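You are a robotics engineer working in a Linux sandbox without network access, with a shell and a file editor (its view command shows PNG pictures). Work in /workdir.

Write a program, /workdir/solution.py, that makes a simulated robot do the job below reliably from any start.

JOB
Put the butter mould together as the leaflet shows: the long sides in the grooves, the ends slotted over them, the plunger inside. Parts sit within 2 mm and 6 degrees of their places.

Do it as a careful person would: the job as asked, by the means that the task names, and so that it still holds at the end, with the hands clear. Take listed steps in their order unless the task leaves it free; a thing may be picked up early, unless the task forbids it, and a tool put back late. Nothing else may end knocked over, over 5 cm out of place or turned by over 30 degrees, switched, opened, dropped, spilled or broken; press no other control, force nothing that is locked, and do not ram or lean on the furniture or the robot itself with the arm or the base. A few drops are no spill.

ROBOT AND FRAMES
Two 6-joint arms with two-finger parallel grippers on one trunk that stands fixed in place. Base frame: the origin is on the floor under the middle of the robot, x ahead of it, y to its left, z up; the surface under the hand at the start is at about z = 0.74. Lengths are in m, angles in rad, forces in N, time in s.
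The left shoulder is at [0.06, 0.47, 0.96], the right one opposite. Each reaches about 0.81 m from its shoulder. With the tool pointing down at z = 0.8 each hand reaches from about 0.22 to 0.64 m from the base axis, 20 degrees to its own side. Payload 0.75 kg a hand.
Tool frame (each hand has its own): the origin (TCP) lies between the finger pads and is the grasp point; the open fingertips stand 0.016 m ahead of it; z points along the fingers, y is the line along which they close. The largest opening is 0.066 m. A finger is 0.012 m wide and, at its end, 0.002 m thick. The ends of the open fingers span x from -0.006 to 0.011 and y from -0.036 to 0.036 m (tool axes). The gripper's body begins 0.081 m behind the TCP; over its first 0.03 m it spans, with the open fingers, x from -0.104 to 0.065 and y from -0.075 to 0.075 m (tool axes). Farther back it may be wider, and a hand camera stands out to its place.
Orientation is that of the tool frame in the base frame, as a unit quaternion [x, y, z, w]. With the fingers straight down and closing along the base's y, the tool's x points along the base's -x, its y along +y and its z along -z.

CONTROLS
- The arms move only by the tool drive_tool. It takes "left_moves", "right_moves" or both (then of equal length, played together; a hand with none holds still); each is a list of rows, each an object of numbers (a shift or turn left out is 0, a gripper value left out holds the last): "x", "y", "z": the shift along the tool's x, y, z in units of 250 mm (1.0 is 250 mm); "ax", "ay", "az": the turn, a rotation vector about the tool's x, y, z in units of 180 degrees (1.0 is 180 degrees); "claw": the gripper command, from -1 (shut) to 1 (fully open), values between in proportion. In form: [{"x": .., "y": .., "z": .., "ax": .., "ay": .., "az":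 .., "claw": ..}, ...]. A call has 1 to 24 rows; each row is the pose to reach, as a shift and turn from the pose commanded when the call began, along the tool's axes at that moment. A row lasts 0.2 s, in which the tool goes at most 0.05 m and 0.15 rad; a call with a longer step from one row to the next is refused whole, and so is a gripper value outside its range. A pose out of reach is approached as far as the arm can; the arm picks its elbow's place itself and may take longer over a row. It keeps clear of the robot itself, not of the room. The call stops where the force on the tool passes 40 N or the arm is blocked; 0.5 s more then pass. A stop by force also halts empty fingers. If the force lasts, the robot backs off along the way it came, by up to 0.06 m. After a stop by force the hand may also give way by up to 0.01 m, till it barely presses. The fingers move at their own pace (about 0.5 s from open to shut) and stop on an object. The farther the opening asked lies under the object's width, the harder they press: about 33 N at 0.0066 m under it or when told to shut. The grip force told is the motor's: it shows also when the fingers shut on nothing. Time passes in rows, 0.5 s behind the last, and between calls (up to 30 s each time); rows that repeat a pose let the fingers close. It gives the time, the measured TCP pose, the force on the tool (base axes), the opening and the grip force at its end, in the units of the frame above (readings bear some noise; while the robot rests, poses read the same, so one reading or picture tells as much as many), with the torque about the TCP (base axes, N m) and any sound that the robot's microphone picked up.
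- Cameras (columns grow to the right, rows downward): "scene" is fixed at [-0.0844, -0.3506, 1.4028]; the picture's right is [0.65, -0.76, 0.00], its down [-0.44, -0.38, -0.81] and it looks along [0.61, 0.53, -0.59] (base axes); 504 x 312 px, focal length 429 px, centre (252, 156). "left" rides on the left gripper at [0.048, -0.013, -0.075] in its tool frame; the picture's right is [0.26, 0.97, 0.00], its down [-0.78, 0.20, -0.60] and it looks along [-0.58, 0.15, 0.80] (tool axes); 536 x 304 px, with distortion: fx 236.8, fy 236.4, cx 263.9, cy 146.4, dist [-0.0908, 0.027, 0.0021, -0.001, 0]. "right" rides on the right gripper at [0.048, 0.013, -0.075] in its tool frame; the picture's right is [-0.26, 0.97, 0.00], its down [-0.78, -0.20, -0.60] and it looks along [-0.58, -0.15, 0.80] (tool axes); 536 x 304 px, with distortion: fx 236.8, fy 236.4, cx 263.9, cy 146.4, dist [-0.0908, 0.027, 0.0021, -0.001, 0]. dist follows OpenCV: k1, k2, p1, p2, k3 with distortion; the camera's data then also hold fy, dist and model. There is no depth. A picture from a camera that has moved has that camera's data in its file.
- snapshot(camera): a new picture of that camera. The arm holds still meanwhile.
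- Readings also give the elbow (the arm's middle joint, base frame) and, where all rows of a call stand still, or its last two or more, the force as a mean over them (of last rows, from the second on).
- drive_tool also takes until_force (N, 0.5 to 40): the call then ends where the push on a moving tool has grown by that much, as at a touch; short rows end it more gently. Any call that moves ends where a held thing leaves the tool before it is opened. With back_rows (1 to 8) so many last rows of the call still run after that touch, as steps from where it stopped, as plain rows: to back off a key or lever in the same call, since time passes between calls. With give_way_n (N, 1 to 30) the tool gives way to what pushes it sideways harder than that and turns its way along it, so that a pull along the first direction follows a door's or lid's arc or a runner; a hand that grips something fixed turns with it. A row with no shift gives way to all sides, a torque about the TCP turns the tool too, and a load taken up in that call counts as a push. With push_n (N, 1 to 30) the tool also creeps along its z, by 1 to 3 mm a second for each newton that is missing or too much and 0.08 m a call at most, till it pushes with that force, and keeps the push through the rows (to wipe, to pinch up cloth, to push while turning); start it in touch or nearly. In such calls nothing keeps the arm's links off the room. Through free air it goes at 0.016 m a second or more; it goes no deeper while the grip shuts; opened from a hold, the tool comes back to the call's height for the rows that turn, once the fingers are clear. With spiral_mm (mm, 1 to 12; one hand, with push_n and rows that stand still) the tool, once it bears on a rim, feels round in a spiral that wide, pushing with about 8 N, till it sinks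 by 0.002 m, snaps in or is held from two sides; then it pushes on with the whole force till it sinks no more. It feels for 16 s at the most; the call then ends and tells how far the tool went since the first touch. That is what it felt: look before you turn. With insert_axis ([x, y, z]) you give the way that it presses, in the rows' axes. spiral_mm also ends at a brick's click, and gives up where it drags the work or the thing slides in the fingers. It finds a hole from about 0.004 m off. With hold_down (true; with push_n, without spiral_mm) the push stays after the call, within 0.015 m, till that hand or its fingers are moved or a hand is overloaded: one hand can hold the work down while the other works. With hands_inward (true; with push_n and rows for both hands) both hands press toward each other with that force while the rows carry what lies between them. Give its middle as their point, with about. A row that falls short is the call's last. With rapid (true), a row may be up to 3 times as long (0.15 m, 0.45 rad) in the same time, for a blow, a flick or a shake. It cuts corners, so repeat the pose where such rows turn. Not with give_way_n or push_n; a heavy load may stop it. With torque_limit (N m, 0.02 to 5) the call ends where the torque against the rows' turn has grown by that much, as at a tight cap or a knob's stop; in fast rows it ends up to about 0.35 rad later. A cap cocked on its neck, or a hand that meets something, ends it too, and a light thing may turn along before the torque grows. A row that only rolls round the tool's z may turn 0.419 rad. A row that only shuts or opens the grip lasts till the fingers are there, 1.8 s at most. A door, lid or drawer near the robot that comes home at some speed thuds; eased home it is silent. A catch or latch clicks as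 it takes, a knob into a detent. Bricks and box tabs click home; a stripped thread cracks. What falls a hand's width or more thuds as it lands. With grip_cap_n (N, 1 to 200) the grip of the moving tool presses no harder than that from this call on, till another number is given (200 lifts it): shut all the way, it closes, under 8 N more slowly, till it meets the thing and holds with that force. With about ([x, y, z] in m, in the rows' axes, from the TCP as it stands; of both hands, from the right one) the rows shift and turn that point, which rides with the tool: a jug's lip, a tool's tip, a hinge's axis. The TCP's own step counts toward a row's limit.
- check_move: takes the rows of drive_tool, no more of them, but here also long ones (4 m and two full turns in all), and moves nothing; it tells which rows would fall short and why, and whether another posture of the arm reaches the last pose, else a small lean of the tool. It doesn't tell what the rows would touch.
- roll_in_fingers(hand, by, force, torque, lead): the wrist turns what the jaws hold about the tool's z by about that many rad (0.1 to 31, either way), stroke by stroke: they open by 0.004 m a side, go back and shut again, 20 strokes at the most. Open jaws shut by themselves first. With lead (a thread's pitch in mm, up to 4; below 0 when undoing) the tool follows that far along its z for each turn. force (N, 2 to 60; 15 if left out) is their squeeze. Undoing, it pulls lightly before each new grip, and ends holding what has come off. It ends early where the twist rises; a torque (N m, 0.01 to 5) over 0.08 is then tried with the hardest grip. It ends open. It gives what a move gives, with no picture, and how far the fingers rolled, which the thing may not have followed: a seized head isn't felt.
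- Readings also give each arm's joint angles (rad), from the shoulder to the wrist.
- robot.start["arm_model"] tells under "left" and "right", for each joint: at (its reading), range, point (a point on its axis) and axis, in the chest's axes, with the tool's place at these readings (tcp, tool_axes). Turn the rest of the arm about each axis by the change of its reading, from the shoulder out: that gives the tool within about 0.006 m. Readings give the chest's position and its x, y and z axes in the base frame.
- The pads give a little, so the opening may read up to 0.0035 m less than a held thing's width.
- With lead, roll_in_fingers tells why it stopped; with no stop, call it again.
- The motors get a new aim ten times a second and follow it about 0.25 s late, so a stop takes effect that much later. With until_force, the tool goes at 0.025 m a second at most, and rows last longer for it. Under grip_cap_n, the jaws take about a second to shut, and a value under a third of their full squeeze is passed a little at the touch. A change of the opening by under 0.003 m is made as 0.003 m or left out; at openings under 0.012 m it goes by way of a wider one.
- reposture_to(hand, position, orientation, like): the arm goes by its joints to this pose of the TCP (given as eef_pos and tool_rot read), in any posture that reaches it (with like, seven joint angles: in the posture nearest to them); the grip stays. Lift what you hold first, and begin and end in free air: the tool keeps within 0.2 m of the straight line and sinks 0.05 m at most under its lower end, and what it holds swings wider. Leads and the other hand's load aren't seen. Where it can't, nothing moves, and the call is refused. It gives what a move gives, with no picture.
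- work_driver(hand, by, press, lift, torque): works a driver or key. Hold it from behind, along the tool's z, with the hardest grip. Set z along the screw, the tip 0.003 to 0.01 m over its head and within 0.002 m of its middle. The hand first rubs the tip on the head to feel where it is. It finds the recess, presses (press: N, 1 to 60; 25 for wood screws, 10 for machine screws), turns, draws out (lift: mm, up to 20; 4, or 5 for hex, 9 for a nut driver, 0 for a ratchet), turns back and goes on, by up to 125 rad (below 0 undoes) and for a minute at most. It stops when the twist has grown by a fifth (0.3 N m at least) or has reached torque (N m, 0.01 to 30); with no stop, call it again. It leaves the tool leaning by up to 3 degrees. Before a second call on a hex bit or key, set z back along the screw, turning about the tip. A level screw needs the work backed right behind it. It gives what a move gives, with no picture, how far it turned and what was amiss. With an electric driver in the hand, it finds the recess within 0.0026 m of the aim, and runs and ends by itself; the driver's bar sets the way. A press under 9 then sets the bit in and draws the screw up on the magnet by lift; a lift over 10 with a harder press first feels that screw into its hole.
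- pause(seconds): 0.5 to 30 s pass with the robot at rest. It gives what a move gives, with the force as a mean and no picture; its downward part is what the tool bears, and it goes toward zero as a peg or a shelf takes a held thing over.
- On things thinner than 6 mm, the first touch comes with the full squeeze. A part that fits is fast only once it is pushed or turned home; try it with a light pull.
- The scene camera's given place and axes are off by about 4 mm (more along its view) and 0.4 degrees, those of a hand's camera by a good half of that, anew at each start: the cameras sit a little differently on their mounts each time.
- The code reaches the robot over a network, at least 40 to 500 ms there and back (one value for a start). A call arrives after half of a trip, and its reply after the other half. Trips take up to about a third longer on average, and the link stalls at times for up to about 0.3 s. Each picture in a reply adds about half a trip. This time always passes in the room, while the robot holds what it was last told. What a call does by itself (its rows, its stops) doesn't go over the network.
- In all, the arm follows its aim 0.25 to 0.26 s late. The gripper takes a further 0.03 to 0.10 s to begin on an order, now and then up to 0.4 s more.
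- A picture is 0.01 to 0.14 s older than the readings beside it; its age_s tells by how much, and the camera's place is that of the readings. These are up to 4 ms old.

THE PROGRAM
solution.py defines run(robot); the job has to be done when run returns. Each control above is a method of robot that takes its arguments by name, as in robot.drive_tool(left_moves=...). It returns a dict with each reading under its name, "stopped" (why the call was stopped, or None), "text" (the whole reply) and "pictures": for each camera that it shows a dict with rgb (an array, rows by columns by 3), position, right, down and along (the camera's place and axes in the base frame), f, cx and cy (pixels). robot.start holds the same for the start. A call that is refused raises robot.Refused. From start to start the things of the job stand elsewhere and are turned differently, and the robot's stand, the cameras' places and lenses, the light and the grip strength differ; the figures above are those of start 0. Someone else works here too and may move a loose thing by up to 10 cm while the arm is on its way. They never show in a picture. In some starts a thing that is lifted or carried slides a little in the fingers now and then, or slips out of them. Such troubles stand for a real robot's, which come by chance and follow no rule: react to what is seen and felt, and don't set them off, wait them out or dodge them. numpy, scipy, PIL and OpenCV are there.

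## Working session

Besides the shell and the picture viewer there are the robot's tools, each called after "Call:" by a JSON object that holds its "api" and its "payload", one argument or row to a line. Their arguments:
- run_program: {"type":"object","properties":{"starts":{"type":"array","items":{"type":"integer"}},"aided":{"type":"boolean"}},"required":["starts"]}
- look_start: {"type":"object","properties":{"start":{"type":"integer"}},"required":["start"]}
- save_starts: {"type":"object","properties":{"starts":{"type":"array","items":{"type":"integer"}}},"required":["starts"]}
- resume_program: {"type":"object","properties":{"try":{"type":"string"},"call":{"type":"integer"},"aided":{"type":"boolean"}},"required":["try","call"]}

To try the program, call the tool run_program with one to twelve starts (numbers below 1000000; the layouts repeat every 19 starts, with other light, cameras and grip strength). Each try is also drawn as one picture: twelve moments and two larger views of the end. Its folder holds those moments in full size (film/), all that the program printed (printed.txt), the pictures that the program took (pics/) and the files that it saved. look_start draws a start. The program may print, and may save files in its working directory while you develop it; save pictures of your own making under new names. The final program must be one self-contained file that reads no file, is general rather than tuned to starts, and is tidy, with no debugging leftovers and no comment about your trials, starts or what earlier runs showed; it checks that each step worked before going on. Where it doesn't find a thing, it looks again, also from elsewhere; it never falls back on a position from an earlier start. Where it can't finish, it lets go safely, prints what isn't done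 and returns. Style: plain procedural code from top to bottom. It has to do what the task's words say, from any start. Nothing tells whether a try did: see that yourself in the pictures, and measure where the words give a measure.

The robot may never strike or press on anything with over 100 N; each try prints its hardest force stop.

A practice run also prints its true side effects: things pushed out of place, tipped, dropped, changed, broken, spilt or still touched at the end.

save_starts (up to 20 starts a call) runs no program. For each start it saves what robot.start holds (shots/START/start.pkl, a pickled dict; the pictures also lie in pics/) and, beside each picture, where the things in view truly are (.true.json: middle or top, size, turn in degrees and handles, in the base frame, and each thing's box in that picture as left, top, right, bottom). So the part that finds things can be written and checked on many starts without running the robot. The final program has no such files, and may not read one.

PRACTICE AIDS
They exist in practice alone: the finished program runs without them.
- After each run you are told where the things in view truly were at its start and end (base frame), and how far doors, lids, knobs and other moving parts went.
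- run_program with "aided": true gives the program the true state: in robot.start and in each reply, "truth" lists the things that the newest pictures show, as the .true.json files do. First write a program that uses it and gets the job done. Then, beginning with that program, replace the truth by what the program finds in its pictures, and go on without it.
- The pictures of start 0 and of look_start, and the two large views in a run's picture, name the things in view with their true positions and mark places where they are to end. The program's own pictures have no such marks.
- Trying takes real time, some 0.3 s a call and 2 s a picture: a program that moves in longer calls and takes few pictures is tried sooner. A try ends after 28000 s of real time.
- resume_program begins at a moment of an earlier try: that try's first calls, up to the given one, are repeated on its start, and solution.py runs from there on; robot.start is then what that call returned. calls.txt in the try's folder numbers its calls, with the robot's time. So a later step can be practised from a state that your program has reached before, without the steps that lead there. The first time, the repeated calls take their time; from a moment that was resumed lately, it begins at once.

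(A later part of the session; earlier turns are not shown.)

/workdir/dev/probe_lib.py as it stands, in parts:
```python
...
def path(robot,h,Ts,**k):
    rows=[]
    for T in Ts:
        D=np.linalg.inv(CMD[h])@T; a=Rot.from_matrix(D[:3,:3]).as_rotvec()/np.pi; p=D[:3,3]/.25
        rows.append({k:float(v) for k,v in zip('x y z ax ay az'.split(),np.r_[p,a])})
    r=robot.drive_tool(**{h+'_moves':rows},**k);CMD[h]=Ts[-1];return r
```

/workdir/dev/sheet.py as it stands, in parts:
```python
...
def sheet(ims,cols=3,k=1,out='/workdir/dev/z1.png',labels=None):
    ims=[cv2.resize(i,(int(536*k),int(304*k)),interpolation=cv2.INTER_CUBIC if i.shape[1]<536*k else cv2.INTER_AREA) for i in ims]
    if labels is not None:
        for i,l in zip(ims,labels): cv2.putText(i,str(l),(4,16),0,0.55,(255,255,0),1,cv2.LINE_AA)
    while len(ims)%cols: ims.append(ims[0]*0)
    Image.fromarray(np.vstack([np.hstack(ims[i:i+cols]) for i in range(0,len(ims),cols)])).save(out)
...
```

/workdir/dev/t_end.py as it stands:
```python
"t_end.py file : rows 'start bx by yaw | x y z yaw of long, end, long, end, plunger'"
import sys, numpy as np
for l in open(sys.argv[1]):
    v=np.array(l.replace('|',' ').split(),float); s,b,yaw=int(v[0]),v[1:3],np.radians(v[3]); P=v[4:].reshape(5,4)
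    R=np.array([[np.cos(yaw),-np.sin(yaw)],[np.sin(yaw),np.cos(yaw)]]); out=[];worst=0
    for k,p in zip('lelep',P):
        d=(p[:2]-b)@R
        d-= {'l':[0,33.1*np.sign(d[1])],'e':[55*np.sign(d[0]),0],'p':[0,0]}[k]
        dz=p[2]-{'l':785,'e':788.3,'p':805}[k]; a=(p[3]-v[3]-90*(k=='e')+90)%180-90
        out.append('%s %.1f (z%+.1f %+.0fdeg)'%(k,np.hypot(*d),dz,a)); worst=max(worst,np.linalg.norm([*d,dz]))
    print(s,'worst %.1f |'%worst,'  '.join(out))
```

Call:
{"api": "run_program", "payload": {
  "starts": [600,601,602,603,604,605,606,607,608,609,610,611],
  "aided": false
}}

```text
start 600: the program ran to its end; ended at 4302 s after 869 calls; force stops 0; side effects: none; picture: runs/063_start600/film.png
truly, at the start (base frame, m): butter mould base middle [0.52, 0.123, 0.751], turned -150.0 degrees; long mould side middle [0.534, 0.541, 0.778], turned 15.0 degrees; short mould end middle [0.631, -0.07, 0.774], turned -24.0 degrees; long mould side middle [0.549, 0.487, 0.778], turned 15.0 degrees; short mould end middle [0.608, -0.121, 0.774], turned -24.0 degrees; butter mould plunger middle [0.549, 0.365, 0.783], turned 3.0 degrees; draining block middle [0.62, -0.096, 0.75], turned -114.0 degrees
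truly, at the end (base frame, m): butter mould base middle [0.477, 0.159, 0.751], turned -153.0 degrees; long mould side middle [0.461, 0.188, 0.785], turned 27.0 degrees; short mould end middle [0.428, 0.134, 0.788], turned 118.0 degrees; long mould side middle [0.492, 0.13, 0.785], turned 27.0 degrees; short mould end middle [0.526, 0.184, 0.789], turned 117.0 degrees; butter mould plunger middle [0.477, 0.159, 0.805], turned 27.0 degrees; knurled brass nut middle [0.46, -0.55, 0.746], turned -90.0 degrees; new flame crown middle [0.5, -0.43, 0.747], turned -90.0 degrees; draining block middle [0.542, 0.514, 0.75], turned -75.0 degrees; pan support middle [0.6, -0.56, 0.759], turned -90.0 degrees; enamel burner cap middle [0.64, -0.42, 0.744], turned -90.0 degrees
Trouble: the base isn't as it was
Trouble: the long 1 wasn't found
Trouble: the long 2 wasn't found
Trouble: the long 2 wasn't found
Trouble: the long 2 wasn't found
Trouble: the fingers missed the long 1
The mould is together.

start 601: the program ran to its end; ended at 593 s after 363 calls; force stops 0; side effects: none; picture: runs/063_start601/film.png
truly, at the start (base frame, m): butter mould base middle [0.52, 0.154, 0.751], turned 99.0 degrees; long mould side middle [0.473, 0.693, 0.778], turned 6.0 degrees; short mould end middle [0.478, -0.038, 0.774], turned 7.0 degrees; long mould side middle [0.48, 0.637, 0.778], turned 6.0 degrees; short mould end middle [0.484, -0.094, 0.774], turned 7.0 degrees; butter mould plunger middle [0.515, 0.467, 0.783], turned -138.0 degrees; draining block middle [0.481, -0.066, 0.75], turned -83.0 degrees
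truly, at the end (base frame, m): butter mould base middle [0.48, 0.183, 0.751], turned 100.0 degrees; long mould side middle [0.447, 0.178, 0.785], turned -80.0 degrees; short mould end middle [0.469, 0.238, 0.788], turned -170.0 degrees; long mould side middle [0.512, 0.189, 0.785], turned -80.0 degrees; short mould end middle [0.489, 0.129, 0.788], turned -170.0 degrees; butter mould plunger middle [0.479, 0.184, 0.805], turned -80.0 degrees; knurled brass nut middle [0.46, -0.45, 0.746], turned -90.0 degrees; burnt flame crown middle [0.46, -0.54, 0.747], turned -90.0 degrees; new flame crown middle [0.5, -0.33, 0.747], turned -90.0 degrees; pan support middle [0.6, -0.46, 0.759], turned -90.0 degrees; enamel burner cap middle [0.64, -0.32, 0.744], turned -90.0 degrees
Trouble: the fingers missed the base
Trouble: the fingers missed the base
The mould is together.

start 602: the program ran to its end; ended at 529 s after 287 calls; force stops 0; side effects: none; picture: runs/063_start602/film.png
truly, at the start (base frame, m): butter mould base middle [0.511, 0.136, 0.751], turned 108.0 degrees; long mould side middle [0.57, 0.561, 0.778], turned 3.0 degrees; short mould end middle [0.421, -0.092, 0.774], turned 20.0 degrees; long mould side middle [0.573, 0.505, 0.778], turned 3.0 degrees; short mould end middle [0.44, -0.144, 0.774], turned 20.0 degrees; butter mould plunger middle [0.521, 0.329, 0.783], turned -73.0 degrees; draining block middle [0.431, -0.118, 0.75], turned -70.0 degrees
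truly, at the end (base frame, m): butter mould base middle [0.438, 0.133, 0.751], turned 108.0 degrees; long mould side middle [0.407, 0.122, 0.785], turned -72.0 degrees; short mould end middle [0.421, 0.184, 0.788], turned -162.0 degrees; long mould side middle [0.47, 0.142, 0.785], turned -72.0 degrees; short mould end middle [0.455, 0.08, 0.788], turned -162.0 degrees; butter mould plunger middle [0.438, 0.131, 0.805], turned -72.0 degrees; knurled brass nut middle [0.46, -0.55, 0.746], turned -90.0 degrees; new flame crown middle [0.5, -0.43, 0.747], turned -90.0 degrees; burnt flame crown middle [0.46, -0.64, 0.747], turned -90.0 degrees; pan support middle [0.6, -0.56, 0.759], turned -90.0 degrees; enamel burner cap middle [0.64, -0.42, 0.744], turned -90.0 degrees; draining block middle [0.431, -0.12, 0.75], turned -69.0 degrees
The mould is together.

start 603: the program ran to its end; ended at 593 s after 327 calls; force stops 0; side effects: none; picture: runs/063_start603/film.png
truly, at the start (base frame, m): butter mould base middle [0.543, 0.162, 0.751], turned 131.0 degrees; long mould side middle [0.606, 0.509, 0.778], turned -20.0 degrees; short mould end middle [0.587, -0.151, 0.774], turned -10.0 degrees; long mould side middle [0.587, 0.456, 0.778], turned -20.0 degrees; short mould end middle [0.578, -0.207, 0.774], turned -10.0 degrees; butter mould plunger middle [0.626, 0.355, 0.783], turned 26.0 degrees; draining block middle [0.582, -0.179, 0.75], turned -100.0 degrees; new flame crown middle [0.55, -0.38, 0.747], turned -90.0 degrees
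truly, at the end (base frame, m): butter mould base middle [0.481, 0.203, 0.751], turned 131.0 degrees; long mould side middle [0.457, 0.18, 0.785], turned -49.0 degrees; short mould end middle [0.445, 0.243, 0.789], turned -139.0 degrees; long mould side middle [0.507, 0.223, 0.785], turned -49.0 degrees; short mould end middle [0.518, 0.16, 0.789], turned -139.0 degrees; butter mould plunger middle [0.482, 0.202, 0.805], turned 131.0 degrees; knurled brass nut middle [0.51, -0.5, 0.746], turned -90.0 degrees; burnt flame crown middle [0.51, -0.59, 0.747], turned -90.0 degrees; new flame crown middle [0.55, -0.38, 0.747], turned -90.0 degrees; pan support middle [0.65, -0.51, 0.759], turned -90.0 degrees
The mould is together.

start 604: the program ran to its end; ended at 767 s after 374 calls; force stops 0; side effects: none; picture: runs/063_start604/film.png
truly, at the start (base frame, m): butter mould base middle [0.423, 0.073, 0.751], turned -113.0 degrees; long mould side middle [0.706, 0.482, 0.778], turned -38.0 degrees; short mould end middle [0.654, -0.253, 0.774], turned -27.0 degrees; long mould side middle [0.671, 0.438, 0.778], turned -38.0 degrees; short mould end middle [0.629, -0.303, 0.774], turned -27.0 degrees; butter mould plunger middle [0.58, 0.298, 0.783], turned 8.0 degrees; new flame crown middle [0.5, -0.53, 0.747], turned -90.0 degrees; draining block middle [0.641, -0.278, 0.75], turned -117.0 degrees
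truly, at the end (base frame, m): butter mould base middle [0.426, 0.105, 0.751], turned -113.0 degrees; long mould side middle [0.456, 0.093, 0.785], turned -113.0 degrees; short mould end middle [0.404, 0.055, 0.788], turned 158.0 degrees; long mould side middle [0.396, 0.118, 0.785], turned -113.0 degrees; short mould end middle [0.447, 0.156, 0.789], turned 157.0 degrees; butter mould plunger middle [0.426, 0.106, 0.805], turned 67.0 degrees; new flame crown middle [0.5, -0.53, 0.747], turned -90.0 degrees; knurled brass nut middle [0.46, -0.65, 0.746], turned -90.0 degrees; burnt flame crown middle [0.46, -0.74, 0.747], turned -90.0 degrees; enamel burner cap middle [0.64, -0.52, 0.744], turned -90.0 degrees; pan support middle [0.6, -0.66, 0.759], turned -90.0 degrees; draining block middle [0.641, -0.279, 0.75], turned -117.0 degrees
Trouble: the base has moved
The mould is together.

start 605: the program ran to its end; ended at 607 s after 348 calls; force stops 0; side effects: none; picture: runs/063_start605/film.png
truly, at the start (base frame, m): butter mould base middle [0.547, 0.162, 0.751], turned 36.0 degrees; long mould side middle [0.532, 0.573, 0.778], turned -25.0 degrees; short mould end middle [0.524, -0.249, 0.774], turned 15.0 degrees; long mould side middle [0.508, 0.522, 0.778], turned -25.0 degrees; short mould end middle [0.539, -0.303, 0.774], turned 15.0 degrees; butter mould plunger middle [0.6, 0.394, 0.783], turned -37.0 degrees; draining block middle [0.532, -0.276, 0.75], turned -75.0 degrees
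truly, at the end (base frame, m): butter mould base middle [0.504, 0.188, 0.751], turned 36.0 degrees; long mould side middle [0.523, 0.161, 0.785], turned 36.0 degrees; short mould end middle [0.459, 0.155, 0.788], turned 126.0 degrees; long mould side middle [0.485, 0.215, 0.785], turned 36.0 degrees; short mould end middle [0.549, 0.22, 0.788], turned 126.0 degrees; butter mould plunger middle [0.504, 0.187, 0.805], turned -144.0 degrees; draining block middle [0.52, 0.547, 0.75], turned -115.0 degrees
Trouble: the plunger has moved
The mould is together.

start 606: the program ran to its end; ended at 624 s after 305 calls; force stops 0; side effects: none; picture: runs/063_start606/film.png
truly, at the start (base frame, m): butter mould base middle [0.526, 0.188, 0.751], turned 21.0 degrees; long mould side middle [0.462, 0.578, 0.778], turned 40.0 degrees; short mould end middle [0.677, -0.193, 0.774], turned -34.0 degrees; long mould side middle [0.498, 0.534, 0.778], turned 40.0 degrees; short mould end middle [0.646, -0.239, 0.774], turned -34.0 degrees; butter mould plunger middle [0.608, 0.454, 0.783], turned 87.0 degrees; new flame crown middle [0.5, -0.43, 0.747], turned -90.0 degrees; draining block middle [0.662, -0.216, 0.75], turned -124.0 degrees; enamel burner cap middle [0.64, -0.42, 0.744], turned -90.0 degrees; knurled brass nut middle [0.46, -0.55, 0.746], turned -90.0 degrees
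truly, at the end (base frame, m): butter mould base middle [0.53, 0.273, 0.751], turned 22.0 degrees; long mould side middle [0.517, 0.303, 0.785], turned 22.0 degrees; short mould end middle [0.478, 0.252, 0.788], turned 112.0 degrees; long mould side middle [0.541, 0.242, 0.785], turned 22.0 degrees; short mould end middle [0.58, 0.293, 0.788], turned 112.0 degrees; butter mould plunger middle [0.529, 0.272, 0.805], turned 22.0 degrees; knurled brass nut middle [0.46, -0.55, 0.746], turned -90.0 degrees; new flame crown middle [0.5, -0.43, 0.747], turned -90.0 degrees; burnt flame crown middle [0.46, -0.64, 0.747], turned -90.0 degrees; pan support middle [0.6, -0.56, 0.759], turned -90.0 degrees; enamel burner cap middle [0.64, -0.42, 0.744], turned -90.0 degrees
Trouble: the base has moved
The mould is together.

start 607: the program ran to its end; ended at 612 s after 299 calls; force stops 0; side effects: none; picture: runs/063_start607/film.png
truly, at the start (base frame, m): butter mould base middle [0.556, 0.113, 0.751], turned 124.0 degrees; long mould side middle [0.566, 0.57, 0.778], turned -31.0 degrees; short mould end middle [0.558, -0.155, 0.774], turned -28.0 degrees; long mould side middle [0.537, 0.522, 0.778], turned -31.0 degrees; short mould end middle [0.532, -0.204, 0.774], turned -28.0 degrees; butter mould plunger middle [0.54, 0.359, 0.783], turned 143.0 degrees; draining block middle [0.545, -0.179, 0.75], turned -118.0 degrees; new flame crown middle [0.5, -0.43, 0.747], turned -90.0 degrees; enamel burner cap middle [0.64, -0.42, 0.744], turned -90.0 degrees
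truly, at the end (base frame, m): butter mould base middle [0.473, 0.175, 0.751], turned 124.0 degrees; long mould side middle [0.447, 0.156, 0.785], turned -56.0 degrees; short mould end middle [0.443, 0.22, 0.788], turned -146.0 degrees; long mould side middle [0.501, 0.193, 0.785], turned -56.0 degrees; short mould end middle [0.505, 0.129, 0.788], turned -146.0 degrees; butter mould plunger middle [0.474, 0.175, 0.805], turned 124.0 degrees; knurled brass nut middle [0.46, -0.55, 0.746], turned -90.0 degrees; new flame crown middle [0.5, -0.43, 0.747], turned -90.0 degrees; burnt flame crown middle [0.46, -0.64, 0.747], turned -90.0 degrees; pan support middle [0.6, -0.56, 0.759], turned -90.0 degrees; enamel burner cap middle [0.64, -0.42, 0.744], turned -90.0 degrees; draining block middle [0.544, -0.182, 0.75], turned -118.0 degrees
The mould is together.

start 608: the program ran to its end; ended at 924 s after 378 calls; force stops 0; side effects: none; picture: runs/063_start608/film.png
truly, at the start (base frame, m): butter mould base middle [0.474, 0.153, 0.751], turned -119.0 degrees; long mould side middle [0.455, 0.6, 0.778], turned -18.0 degrees; short mould end middle [0.51, -0.124, 0.774], turned 18.0 degrees; long mould side middle [0.438, 0.547, 0.778], turned -18.0 degrees; short mould end middle [0.528, -0.177, 0.774], turned 18.0 degrees; butter mould plunger middle [0.509, 0.345, 0.783], turned 11.0 degrees; draining block middle [0.519, -0.151, 0.75], turned -72.0 degrees
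truly, at the end (base frame, m): butter mould base middle [0.473, 0.153, 0.751], turned -120.0 degrees; long mould side middle [0.501, 0.136, 0.785], turned -120.0 degrees; short mould end middle [0.444, 0.105, 0.788], turned 150.0 degrees; long mould side middle [0.444, 0.17, 0.785], turned -120.0 degrees; short mould end middle [0.5, 0.201, 0.788], turned 150.0 degrees; butter mould plunger middle [0.472, 0.154, 0.805], turned 60.0 degrees; knurled brass nut middle [0.46, -0.55, 0.746], turned -90.0 degrees; new flame crown middle [0.5, -0.43, 0.747], turned -90.0 degrees; burnt flame crown middle [0.46, -0.64, 0.747], turned -90.0 degrees; pan support middle [0.6, -0.56, 0.759], turned -90.0 degrees; enamel burner cap middle [0.64, -0.42, 0.744], turned -90.0 degrees; draining block middle [0.519, -0.152, 0.75], turned -71.0 degrees
Trouble: the plunger isn't as it was
Trouble: the left arm was stopped: stopped in row 1 (left hand): the held thing left the tool; the commanded pose is now the measured one
The mould is together.

start 609: the program ran to its end; ended at 571 s after 311 calls; force stops 0; side effects: none; picture: runs/063_start609/film.png
truly, at the start (base frame, m): butter mould base middle [0.553, 0.09, 0.751], turned 127.0 degrees; long mould side middle [0.51, 0.559, 0.778], turned 2.0 degrees; short mould end middle [0.601, -0.206, 0.774], turned -30.0 degrees; long mould side middle [0.512, 0.503, 0.778], turned 2.0 degrees; short mould end middle [0.573, -0.254, 0.774], turned -30.0 degrees; butter mould plunger middle [0.637, 0.357, 0.783], turned 32.0 degrees; draining block middle [0.511, 0.531, 0.75], turned -88.0 degrees; draining block middle [0.587, -0.23, 0.75], turned -120.0 degrees; new flame crown middle [0.55,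 -0.48, 0.747], turned -90.0 degrees
truly, at the end (base frame, m): butter mould base middle [0.461, 0.16, 0.751], turned 128.0 degrees; long mould side middle [0.435, 0.138, 0.785], turned -52.0 degrees; short mould end middle [0.427, 0.202, 0.789], turned -142.0 degrees; long mould side middle [0.487, 0.179, 0.785], turned -52.0 degrees; short mould end middle [0.495, 0.115, 0.788], turned -142.0 degrees; butter mould plunger middle [0.461, 0.159, 0.805], turned 128.0 degrees; new flame crown middle [0.55, -0.48, 0.747], turned -90.0 degrees; knurled brass nut middle [0.51, -0.6, 0.746], turned -90.0 degrees; burnt flame crown middle [0.51, -0.69, 0.747], turned -90.0 degrees; pan support middle [0.65, -0.61, 0.759], turned -90.0 degrees; draining block middle [0.585, -0.234, 0.75], turned -120.0 degrees; enamel burner cap middle [0.69, -0.47, 0.744], turned -90.0 degrees
The mould is together.

start 610: the program ran to its end; ended at 2213 s after 935 calls; force stops 0; side effects: none; picture: runs/063_start610/film.png
truly, at the start (base frame, m): butter mould base middle [0.522, 0.15, 0.751], turned 148.0 degrees; long mould side middle [0.453, 0.587, 0.778], turned -23.0 degrees; short mould end middle [0.446, -0.133, 0.774], turned 9.0 degrees; long mould side middle [0.431, 0.536, 0.778], turned -23.0 degrees; short mould end middle [0.454, -0.189, 0.774], turned 9.0 degrees; butter mould plunger middle [0.568, 0.37, 0.783], turned -179.0 degrees; draining block middle [0.45, -0.161, 0.75], turned -81.0 degrees
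truly, at the end (base frame, m): butter mould base middle [0.466, 0.187, 0.751], turned 148.0 degrees; long mould side middle [0.449, 0.158, 0.785], turned -32.0 degrees; short mould end middle [0.419, 0.215, 0.789], turned 59.0 degrees; long mould side middle [0.484, 0.215, 0.785], turned -32.0 degrees; short mould end middle [0.514, 0.157, 0.788], turned 58.0 degrees; butter mould plunger middle [0.466, 0.187, 0.805], turned 149.0 degrees; knurled brass nut middle [0.46, -0.55, 0.746], turned -90.0 degrees; new flame crown middle [0.5, -0.43, 0.747], turned -90.0 degrees; burnt flame crown middle [0.46, -0.64, 0.747], turned -90.0 degrees; pan support middle [0.6, -0.56, 0.759], turned -90.0 degrees; enamel burner cap middle [0.64, -0.42, 0.744], turned -90.0 degrees; draining block middle [0.518, -0.156, 0.75], turned -81.0 degrees
Trouble: the left arm was stopped: stopped in row 8 (left hand): the held thing left the tool; the commanded pose is now the measured one
Trouble: the end rack has moved
Trouble: the end rack has moved
Trouble: the end rack has moved
Trouble: the hand didn't get to its place at the end 1
Trouble: the hand didn't get to its place at the end 1
Trouble: the hand didn't get to its place at the end 1
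Trouble: the hand didn't get to its place at the end 1
Trouble: the hand didn't get to its place at the end 1
Trouble: the end 1 has moved
Trouble: the hand didn't get to its place at the end 1
Trouble: the hand didn't get to its place at the end 1
Trouble: the end 1 can't be put in with this grip
The mould is together.

start 611: the program ran to its end; ended at 1691 s after 748 calls; force stops 1, the hardest at 44 N; side effects: none; picture: runs/063_start611/film.png
truly, at the start (base frame, m): butter mould base middle [0.459, 0.114, 0.751], turned 48.0 degrees; long mould side middle [0.496, 0.619, 0.778], turned 18.0 degrees; short mould end middle [0.655, -0.172, 0.774], turned -39.0 degrees; long mould side middle [0.514, 0.566, 0.778], turned 18.0 degrees; short mould end middle [0.62, -0.216, 0.774], turned -39.0 degrees; butter mould plunger middle [0.595, 0.422, 0.783], turned -9.0 degrees; new flame crown middle [0.5, -0.43, 0.747], turned -90.0 degrees; draining block middle [0.638, -0.194, 0.75], turned -129.0 degrees; enamel burner cap middle [0.64, -0.42, 0.744], turned -90.0 degrees; knurled brass nut middle [0.46, -0.55, 0.746], turned -90.0 degrees; pan support middle [0.6, -0.56, 0.759], turned -90.0 degrees
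truly, at the end (base frame, m): butter mould base middle [0.458, 0.114, 0.751], turned 48.0 degrees; long mould side middle [0.433, 0.137, 0.785], turned -132.0 degrees; short mould end middle [0.421, 0.074, 0.788], turned 138.0 degrees; long mould side middle [0.483, 0.093, 0.785], turned -132.0 degrees; short mould end middle [0.494, 0.156, 0.788], turned 138.0 degrees; butter mould plunger middle [0.458, 0.115, 0.805], turned -132.0 degrees; knurled brass nut middle [0.46, -0.55, 0.746], turned -90.0 degrees; new flame crown middle [0.5, -0.43, 0.747], turned -90.0 degrees; burnt flame crown middle [0.46, -0.64, 0.747], turned -90.0 degrees; pan support middle [0.6, -0.56, 0.759], turned -90.0 degrees; enamel burner cap middle [0.64, -0.42, 0.744], turned -90.0 degrees
Trouble: the left arm was stopped: stopped in row 10 (left hand): the held thing left the tool; the commanded pose is now the measured one
Trouble: the long 1 wasn't seen in the other hand
Trouble: the long 1 wasn't seen in the other hand
Trouble: the left arm was stopped: stopped in row 9 (left hand): the force on the tool passed its limit at 44 N (the readings are from after the stop); the commanded pose is now the measured one
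Trouble: the long 1 wasn't seen in the other hand
Trouble: the long 1 wasn't seen in the other hand
Trouble: the left arm was stopped: stopped in row 6 (left hand): the held thing left the tool; the commanded pose is now the measured one
Trouble: the left arm was stopped: stopped in row 6 (left hand): the held thing left the tool; the commanded pose is now the measured one
Trouble: the long 1 wasn't seen in the other hand
Trouble: the long rack has moved
Trouble: the long rack has moved
Trouble: the long rack has moved
The mould is together.
```

```bash
cd /workdir
cat > dev/end063.txt <<'E'
600 477 159 -153 | 461 188 785 27 | 428 134 788 118 | 492 130 785 27 | 526 184 789 117 | 477 159 805 27
601 480 183 100 | 447 178 785 -80 | 469 238 788 -170 | 512 189 785 -80 | 489 129 788 -170 | 479 184 805 -80
602 438 133 108 | 407 122 785 -72 | 421 184 788 -162 | 470 142 785 -72 | 455 80 788 -162 | 438 131 805 -72
603 481 203 131 | 457 180 785 -49 | 445 243 789 -139 | 507 223 785 -49 | 518 160 789 -139 | 482 202 805 131
604 426 105 -113 | 456 93 785 -113 | 404 55 788 158 | 396 118 785 -113 | 447 156 789 157 | 426 106 805 67
605 504 188 36 | 523 161 785 36 | 459 155 788 126 | 485 215 785 36 | 549 220 788 126 | 504 187 805 -144
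606 530 273 22 | 517 303 785 22 | 478 252 788 112 | 541 242 785 22 | 580 293 788 112 | 529 272 805 22
607 473 175 124 | 447 156 785 -56 | 443 220 788 -146 | 501 193 785 -56 | 505 129 788 -146 | 474 175 805 124
608 473 153 -120 | 501 136 785 -120 | 444 105 788 150 | 444 170 785 -120 | 500 201 788 150 | 472 154 805 60
609 461 160 128 | 435 138 785 -52 | 427 202 789 -142 | 487 179 785 -52 | 495 115 788 -142 | 461 159 805 128
610 466 187 148 | 449 158 785 -32 | 419 215 789 59 | 484 215 785 -32 | 514 157 788 58 | 466 187 805 149
611 458 114 48 | 433 137 785 -132 | 421 74 788 138 | 483 93 785 -132 | 494 156 788 138 | 458 115 805 -132
E
python dev/t_end.py dev/end063.txt; cat dev/t_last.py | head -40
```

```text
600 worst 1.1 | l 1.1 (z+0.0 +0deg)  e 0.0 (z-0.3 +1deg)  l 0.5 (z+0.0 +0deg)  e 0.0 (z+0.7 +0deg)  p 0.0 (z+0.0 +0deg)
601 worst 1.7 | l 0.8 (z+0.0 +0deg)  e 1.7 (z-0.3 +0deg)  l 0.6 (z+0.0 +0deg)  e 0.6 (z-0.3 +0deg)  p 1.4 (z+0.0 +0deg)
602 worst 2.0 | l 0.9 (z+0.0 +0deg)  e 1.3 (z-0.3 +0deg)  l 1.3 (z+0.0 +0deg)  e 0.7 (z-0.3 +0deg)  p 2.0 (z+0.0 +0deg)
603 worst 2.0 | l 1.6 (z+0.0 +0deg)  e 1.5 (z+0.7 +0deg)  l 2.0 (z+0.0 +0deg)  e 1.8 (z+0.7 +0deg)  p 1.4 (z+0.0 +0deg)
604 worst 1.0 | l 1.0 (z+0.0 +0deg)  e 0.8 (z-0.3 +1deg)  l 0.5 (z+0.0 +0deg)  e 0.6 (z+0.7 +0deg)  p 1.0 (z+0.0 +0deg)
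605 worst 1.0 | l 0.5 (z+0.0 +0deg)  e 0.8 (z-0.3 +0deg)  l 0.5 (z+0.0 +0deg)  e 0.6 (z-0.3 +0deg)  p 1.0 (z+0.0 +0deg)
606 worst 1.4 | l 0.9 (z+0.0 +0deg)  e 1.1 (z-0.3 +0deg)  l 1.4 (z+0.0 +0deg)  e 1.2 (z-0.3 +0deg)  p 1.4 (z+0.0 +0deg)
607 worst 1.5 | l 1.5 (z+0.0 +0deg)  e 1.0 (z-0.3 +0deg)  l 0.8 (z+0.0 +0deg)  e 1.3 (z-0.3 +0deg)  p 1.0 (z+0.0 +0deg)
608 worst 1.6 | l 0.8 (z+0.0 +0deg)  e 1.5 (z-0.3 +0deg)  l 0.6 (z+0.0 +0deg)  e 0.6 (z-0.3 +0deg)  p 1.4 (z+0.0 +0deg)
609 worst 1.7 | l 1.6 (z+0.0 +0deg)  e 1.3 (z+0.7 +0deg)  l 1.4 (z+0.0 +0deg)  e 1.7 (z-0.3 +0deg)  p 1.0 (z+0.0 +0deg)
610 worst 1.6 | l 1.1 (z+0.0 +0deg)  e 1.2 (z+0.7 +1deg)  l 0.5 (z+0.0 +0deg)  e 1.6 (z-0.3 +0deg)  p 0.0 (z+0.0 +1deg)
611 worst 1.4 | l 0.9 (z+0.0 +0deg)  e 0.9 (z-0.3 +0deg)  l 1.2 (z+0.0 +0deg)  e 1.4 (z-0.3 +0deg)  p 1.0 (z+0.0 +0deg)
"t_last.py run start : re-measure the finished mould in the last inspection's two pictures"
import sys,json,glob
from PIL import Image
exec(''.join(l for i in (1,2,3,4,5) for l in open('/workdir/src/p%d.py'%i) if not l.strip().startswith('say(')))
np.set_printoptions(linewidth=200,suppress=True,precision=1)
run=sys.argv[1]
for l in open('/workdir/dev/end%s.txt'%run):
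    v=np.array(l.replace('|',' ').split(),float); s=int(v[0])
    if len(sys.argv)>2 and str(s) not in sys.argv[2:]: continue
    B=on_table(v[1]*MM,v[2]*MM,v[3]*DEG); d='/workdir/runs/%s_start%d/pics/'%(run,s)
    cell={"things":make_things(),"arms":{}}; cell["things"]["base"]["pose"]=B
    names=["long 1","long 2","end 1","end 2","plunger"]; places=PLACES["long"]+PLACES["end"]+PLACES["plunger"]
    for n,p in zip(names,places): cell["things"][n].update(on="base",pose=p)
    shape=shape_of(cell,"base"); sights=[]
    for f in sorted(glob.glob(d+'*_left.json'))[-2:]:
        pic=json.load(open(f)); pic["rgb"]=np.array(Image.open(f[:-4]+'png').convert('RGB')); view=make_view(pic); cam=camera_pose(pic)
        mount=shift(.048,-.013,-.075); mount[:3,:3]=Rotation.from_matrix(np.array([[.26,.97,0],[-.78,.2,-.6],[-.58,.15,.8]]).T).as_matrix()
        hide_fingers(view,inv(mount),WIDEST,8)
        near=search_near(view,cam,colour_evidence(view,[]),shape,B,np.arange(-12,13,2)*DEG,50)[1]
        fit={"pose":inv(cam)@near}
        for _ in range(3): fit=fit_edges(view,shape,fit["pose"],spread_of([10*MM]*3,[4*DEG]*3),[])
        spread = spread_of(MM, MM, 0.1 * MM, 0.05 * DEG, 0.05 * DEG, DEG)
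        sights.append((view,fit_edges(view,base_shape([]),fit["pose"],spread,parts_seen(cell,fit["pose"]),(4,4,3,2.5))["pose"],fit["match"]))
    out=[]
    for _ in range(2):
        out=[]
        for n,p in zip(names,places):
            score,pose=fit_fitted(cell,[x[:2] for x in sights],n,p); m=shift(*middle_of(SHAPES[cell["things"][n]["kind"]]))
            o=(pose@m-p@m)[:2,3]; cell["things"][n]["pose"]=shift(*o)@p
            o=o-B[0,:2]*INSPECTION_BIAS
            out.append('%s %.1f%s'%(n[0],norm(o)/MM,o/MM))
    print(s,'m%.2f'%min(x[2] for x in sights),' '.join(out))
```

View /workdir/runs/063_start610/film.png

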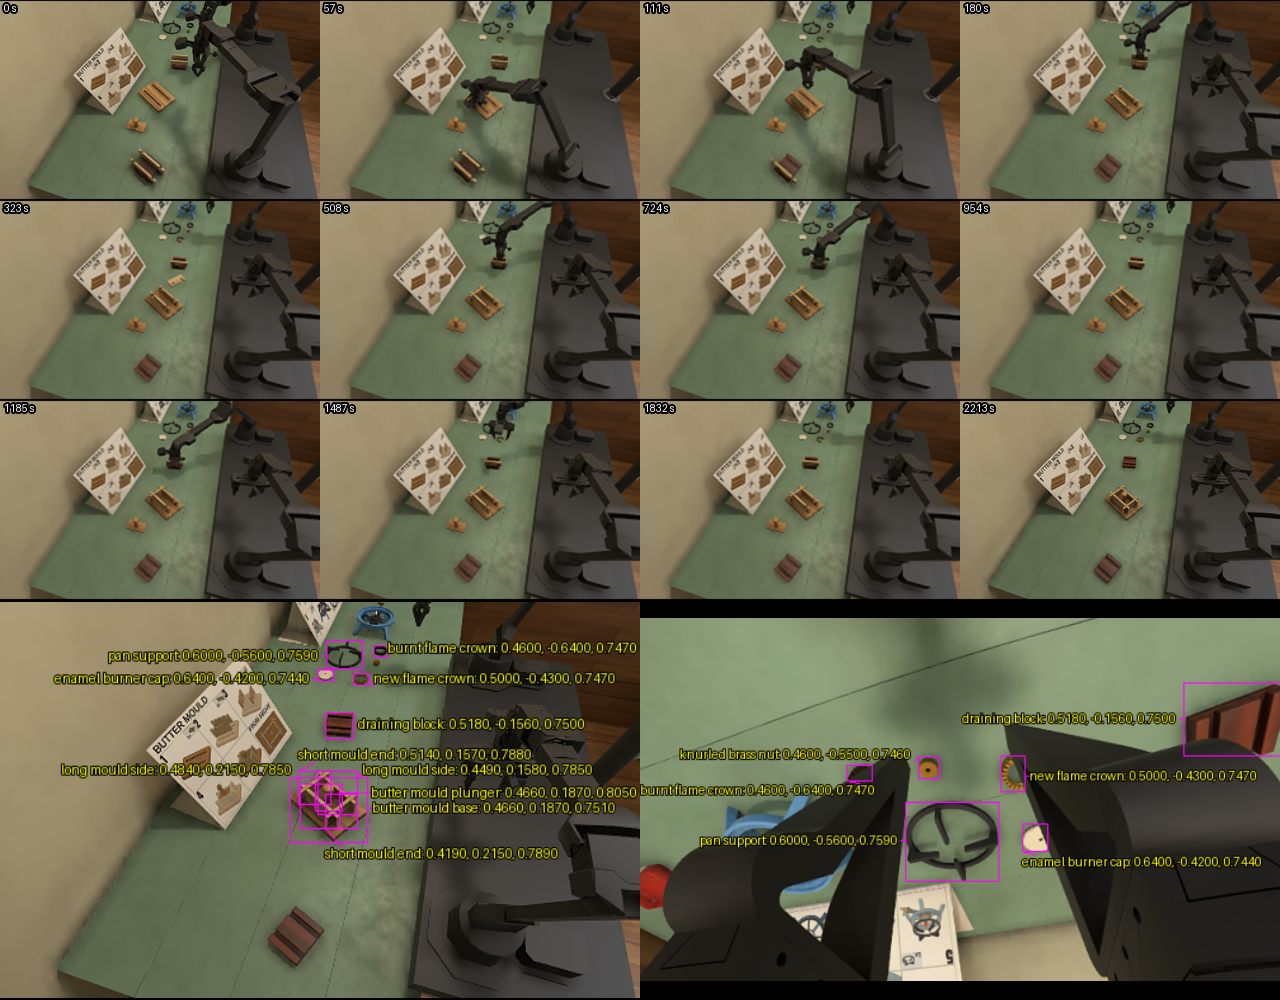

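```bash
cd /workdir && python dev/t_last.py 063 602 603; cat dev/sheet.py; ls runs/063_start610/pics/*right.png | sed 's/.*\///;s/_right.png//' | tr '\n' ' '; grep -n "pause" runs/063_start610/calls.txt
```

```text
602 m0.94 l 0.3[0.1 0.3] l 0.6[-0.4  0.5] e 0.8[-0.1  0.8] e 1.0[0. 1.] p 0.6[-0.2  0.6]
603 m0.94 l 0.5[-0.   0.5] l 0.6[-0.2  0.5] e 0.9[0.3 0.8] e 0.8[0.3 0.7] p 0.4[0.3 0.3]
import pickle,numpy as np,cv2,sys
from PIL import Image
def sheet(ims,cols=3,k=1,out='/workdir/dev/z1.png',labels=None):
    ims=[cv2.resize(i,(int(536*k),int(304*k)),interpolation=cv2.INTER_CUBIC if i.shape[1]<536*k else cv2.INTER_AREA) for i in ims]
    if labels is not None:
        for i,l in zip(ims,labels): cv2.putText(i,str(l),(4,16),0,0.55,(255,255,0),1,cv2.LINE_AA)
    while len(ims)%cols: ims.append(ims[0]*0)
    Image.fromarray(np.vstack([np.hstack(ims[i:i+cols]) for i in range(0,len(ims),cols)])).save(out)
if __name__=='__main__':
    st,L=pickle.load(open(sys.argv[1]+'/log.pkl','rb'))
    idx=[int(a) for a in sys.argv[4:]]
    idx=[i for i in idx if L[i]['s']]
    sheet([L[i]['s']['pictures'][L[i]['h']]['rgb'] for i in idx],int(sys.argv[2]),float(sys.argv[3]),labels=idx)
000 009 114 116 119 121 123 126 129 131 176 189 191 193 199 283 285 288 311 313 315 339 341 343 366 369 371 373 375 378 380 382 384 386 388 390 392 394 396 421 423 425 427 429 431 433 435 437 439 441 444 446 470 472 484 486 488 490 492 494 496 498 501 503 505 507 509 533 535 547 549 551 553 555 557 559 561 563 565 568 570 572 595 598 609 612 614 616 618 620 622 624 626 628 630 632 634 637 639 662 665 676 678 701 703 705 707 709 711 713 715 717 719 721 723 725 727 751 753 755 757 759 761 763 765 767 769 771 773 775 799 801 813 815 817 819 821 823 825 827 830 832 834 836 838 840 842 845 847 125:125 237.4 s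 pause
250:250 511.8 s pause
276:276 566.6 s pause
302:302 622.0 s pause
353:353 765.9 s pause
400:400 858.9 s pause
460:460 1029.0 s pause
520:520 1198.9 s pause
584:584 1421.1 s pause
621:621 1544.5 s pause
670:670 1641.2 s pause
717:717 1734.8 s pause
814:814 2025.0 s pause
```

```bash
cd /workdir && cat > dev/sh2.py <<'E'
"sh2.py rundir cols scale n_cam ... -> dev/z1.png"
import sys,glob,numpy as np
sys.path.insert(0,'/workdir/dev')
from sheet import sheet
from PIL import Image
fs=[glob.glob('/workdir/runs/%s/pics/%03d_*.png'%(sys.argv[1],int(a)))[0] for a in sys.argv[4:]]
sheet([np.array(Image.open(f).convert('RGB')) for f in fs],int(sys.argv[2]),float(sys.argv[3]),labels=[f.split('/')[-1][:-4] for f in fs])
E
ls runs/063_start610/pics/*.png | sed 's/.*\///;s/.png//' | awk -F_ '$1>100&&$1<345{printf "%s%s ",$1,substr($2,1,1)}'; echo; sed -n 105,127p runs/063_start610/calls.txt | tr '\n' ';'; python dev/sh2.py 063_start610 3 0.8 283 285 288 311 313 315 339 341 343 366 369 371
```

```text
105l 109l 114r 116r 119r 121r 123r 126r 129r 131r 142l 144l 146l 150l 163l 165l 169l 171l 176r 181l 184l 189r 191r 193r 199r 203l 210l 212l 214l 225l 227l 235l 237l 239l 242l 244l 246l 248l 255l 257l 270l 276l 279l 283r 285r 288r 301l 303l 307l 311r 313r 315r 329l 331l 334l 339r 341r 343r 
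105 196.0 s snapshot;106 200.7 s drive_tool;107 200.8 s snapshot;108 204.2 s drive_tool;109 205.8 s drive_tool;110 206.7 s drive_tool;111 208.6 s drive_tool;112 210.4 s drive_tool;113 214.9 s drive_tool;114 215.8 s reposture_to;115 218.6 s drive_tool;116 218.8 s snapshot;117 222.8 s drive_tool;118 222.9 s snapshot;119 226.4 s drive_tool;120 226.5 s snapshot;121 228.2 s drive_tool;122 230.0 s drive_tool;123 230.2 s snapshot;124 235.8 s drive_tool;125 237.4 s pause;126 238.3 s drive_tool;127 239.7 s drive_tool;
```

View /workdir/dev/z1.png

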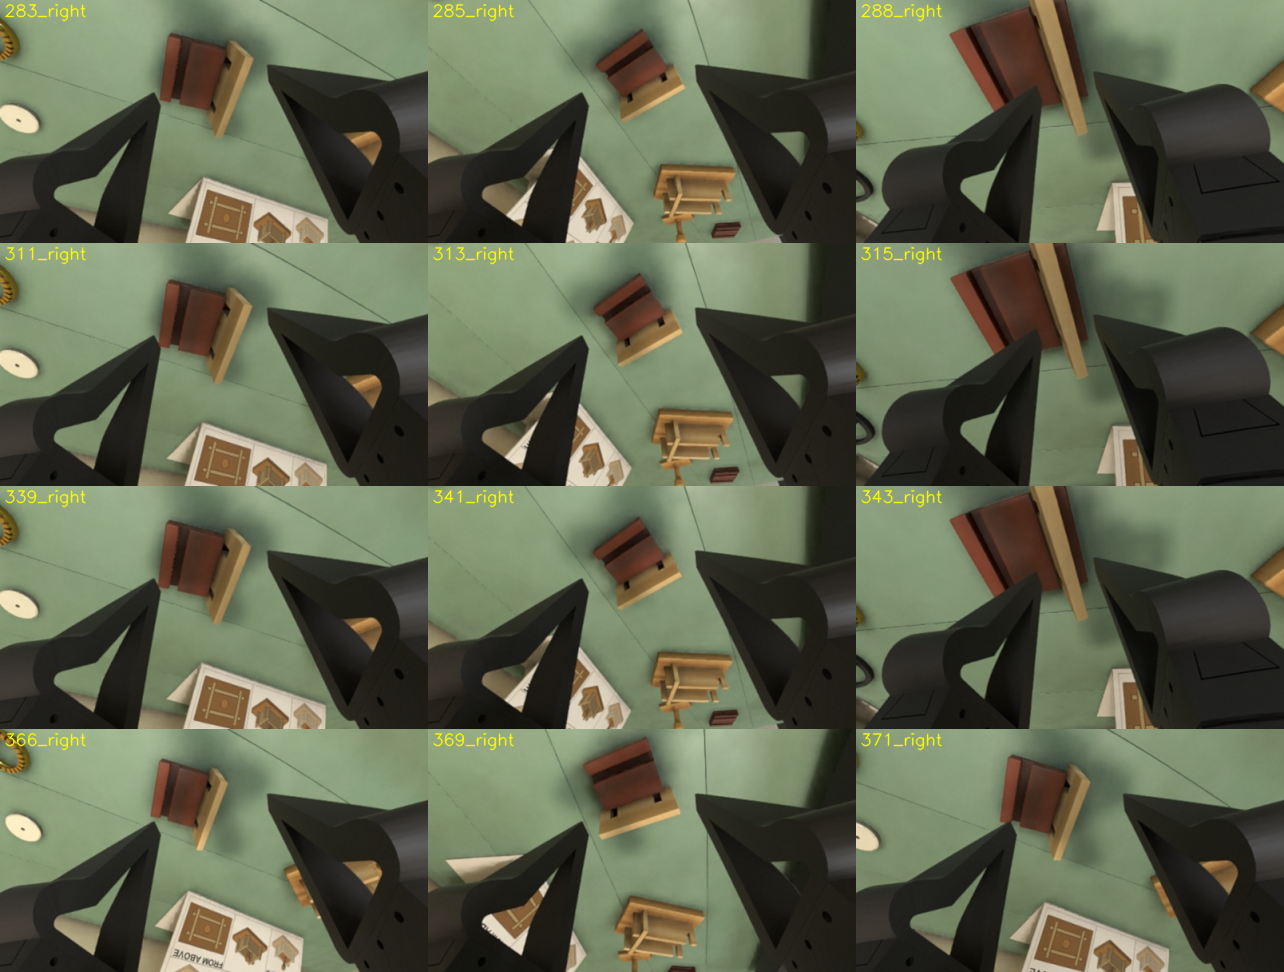

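```bash
cd /workdir && python dev/sh2.py 063_start610 3 0.8 373 375 378 380 382 384 386 388 390 396 425 446
```

```text
(no output)
```

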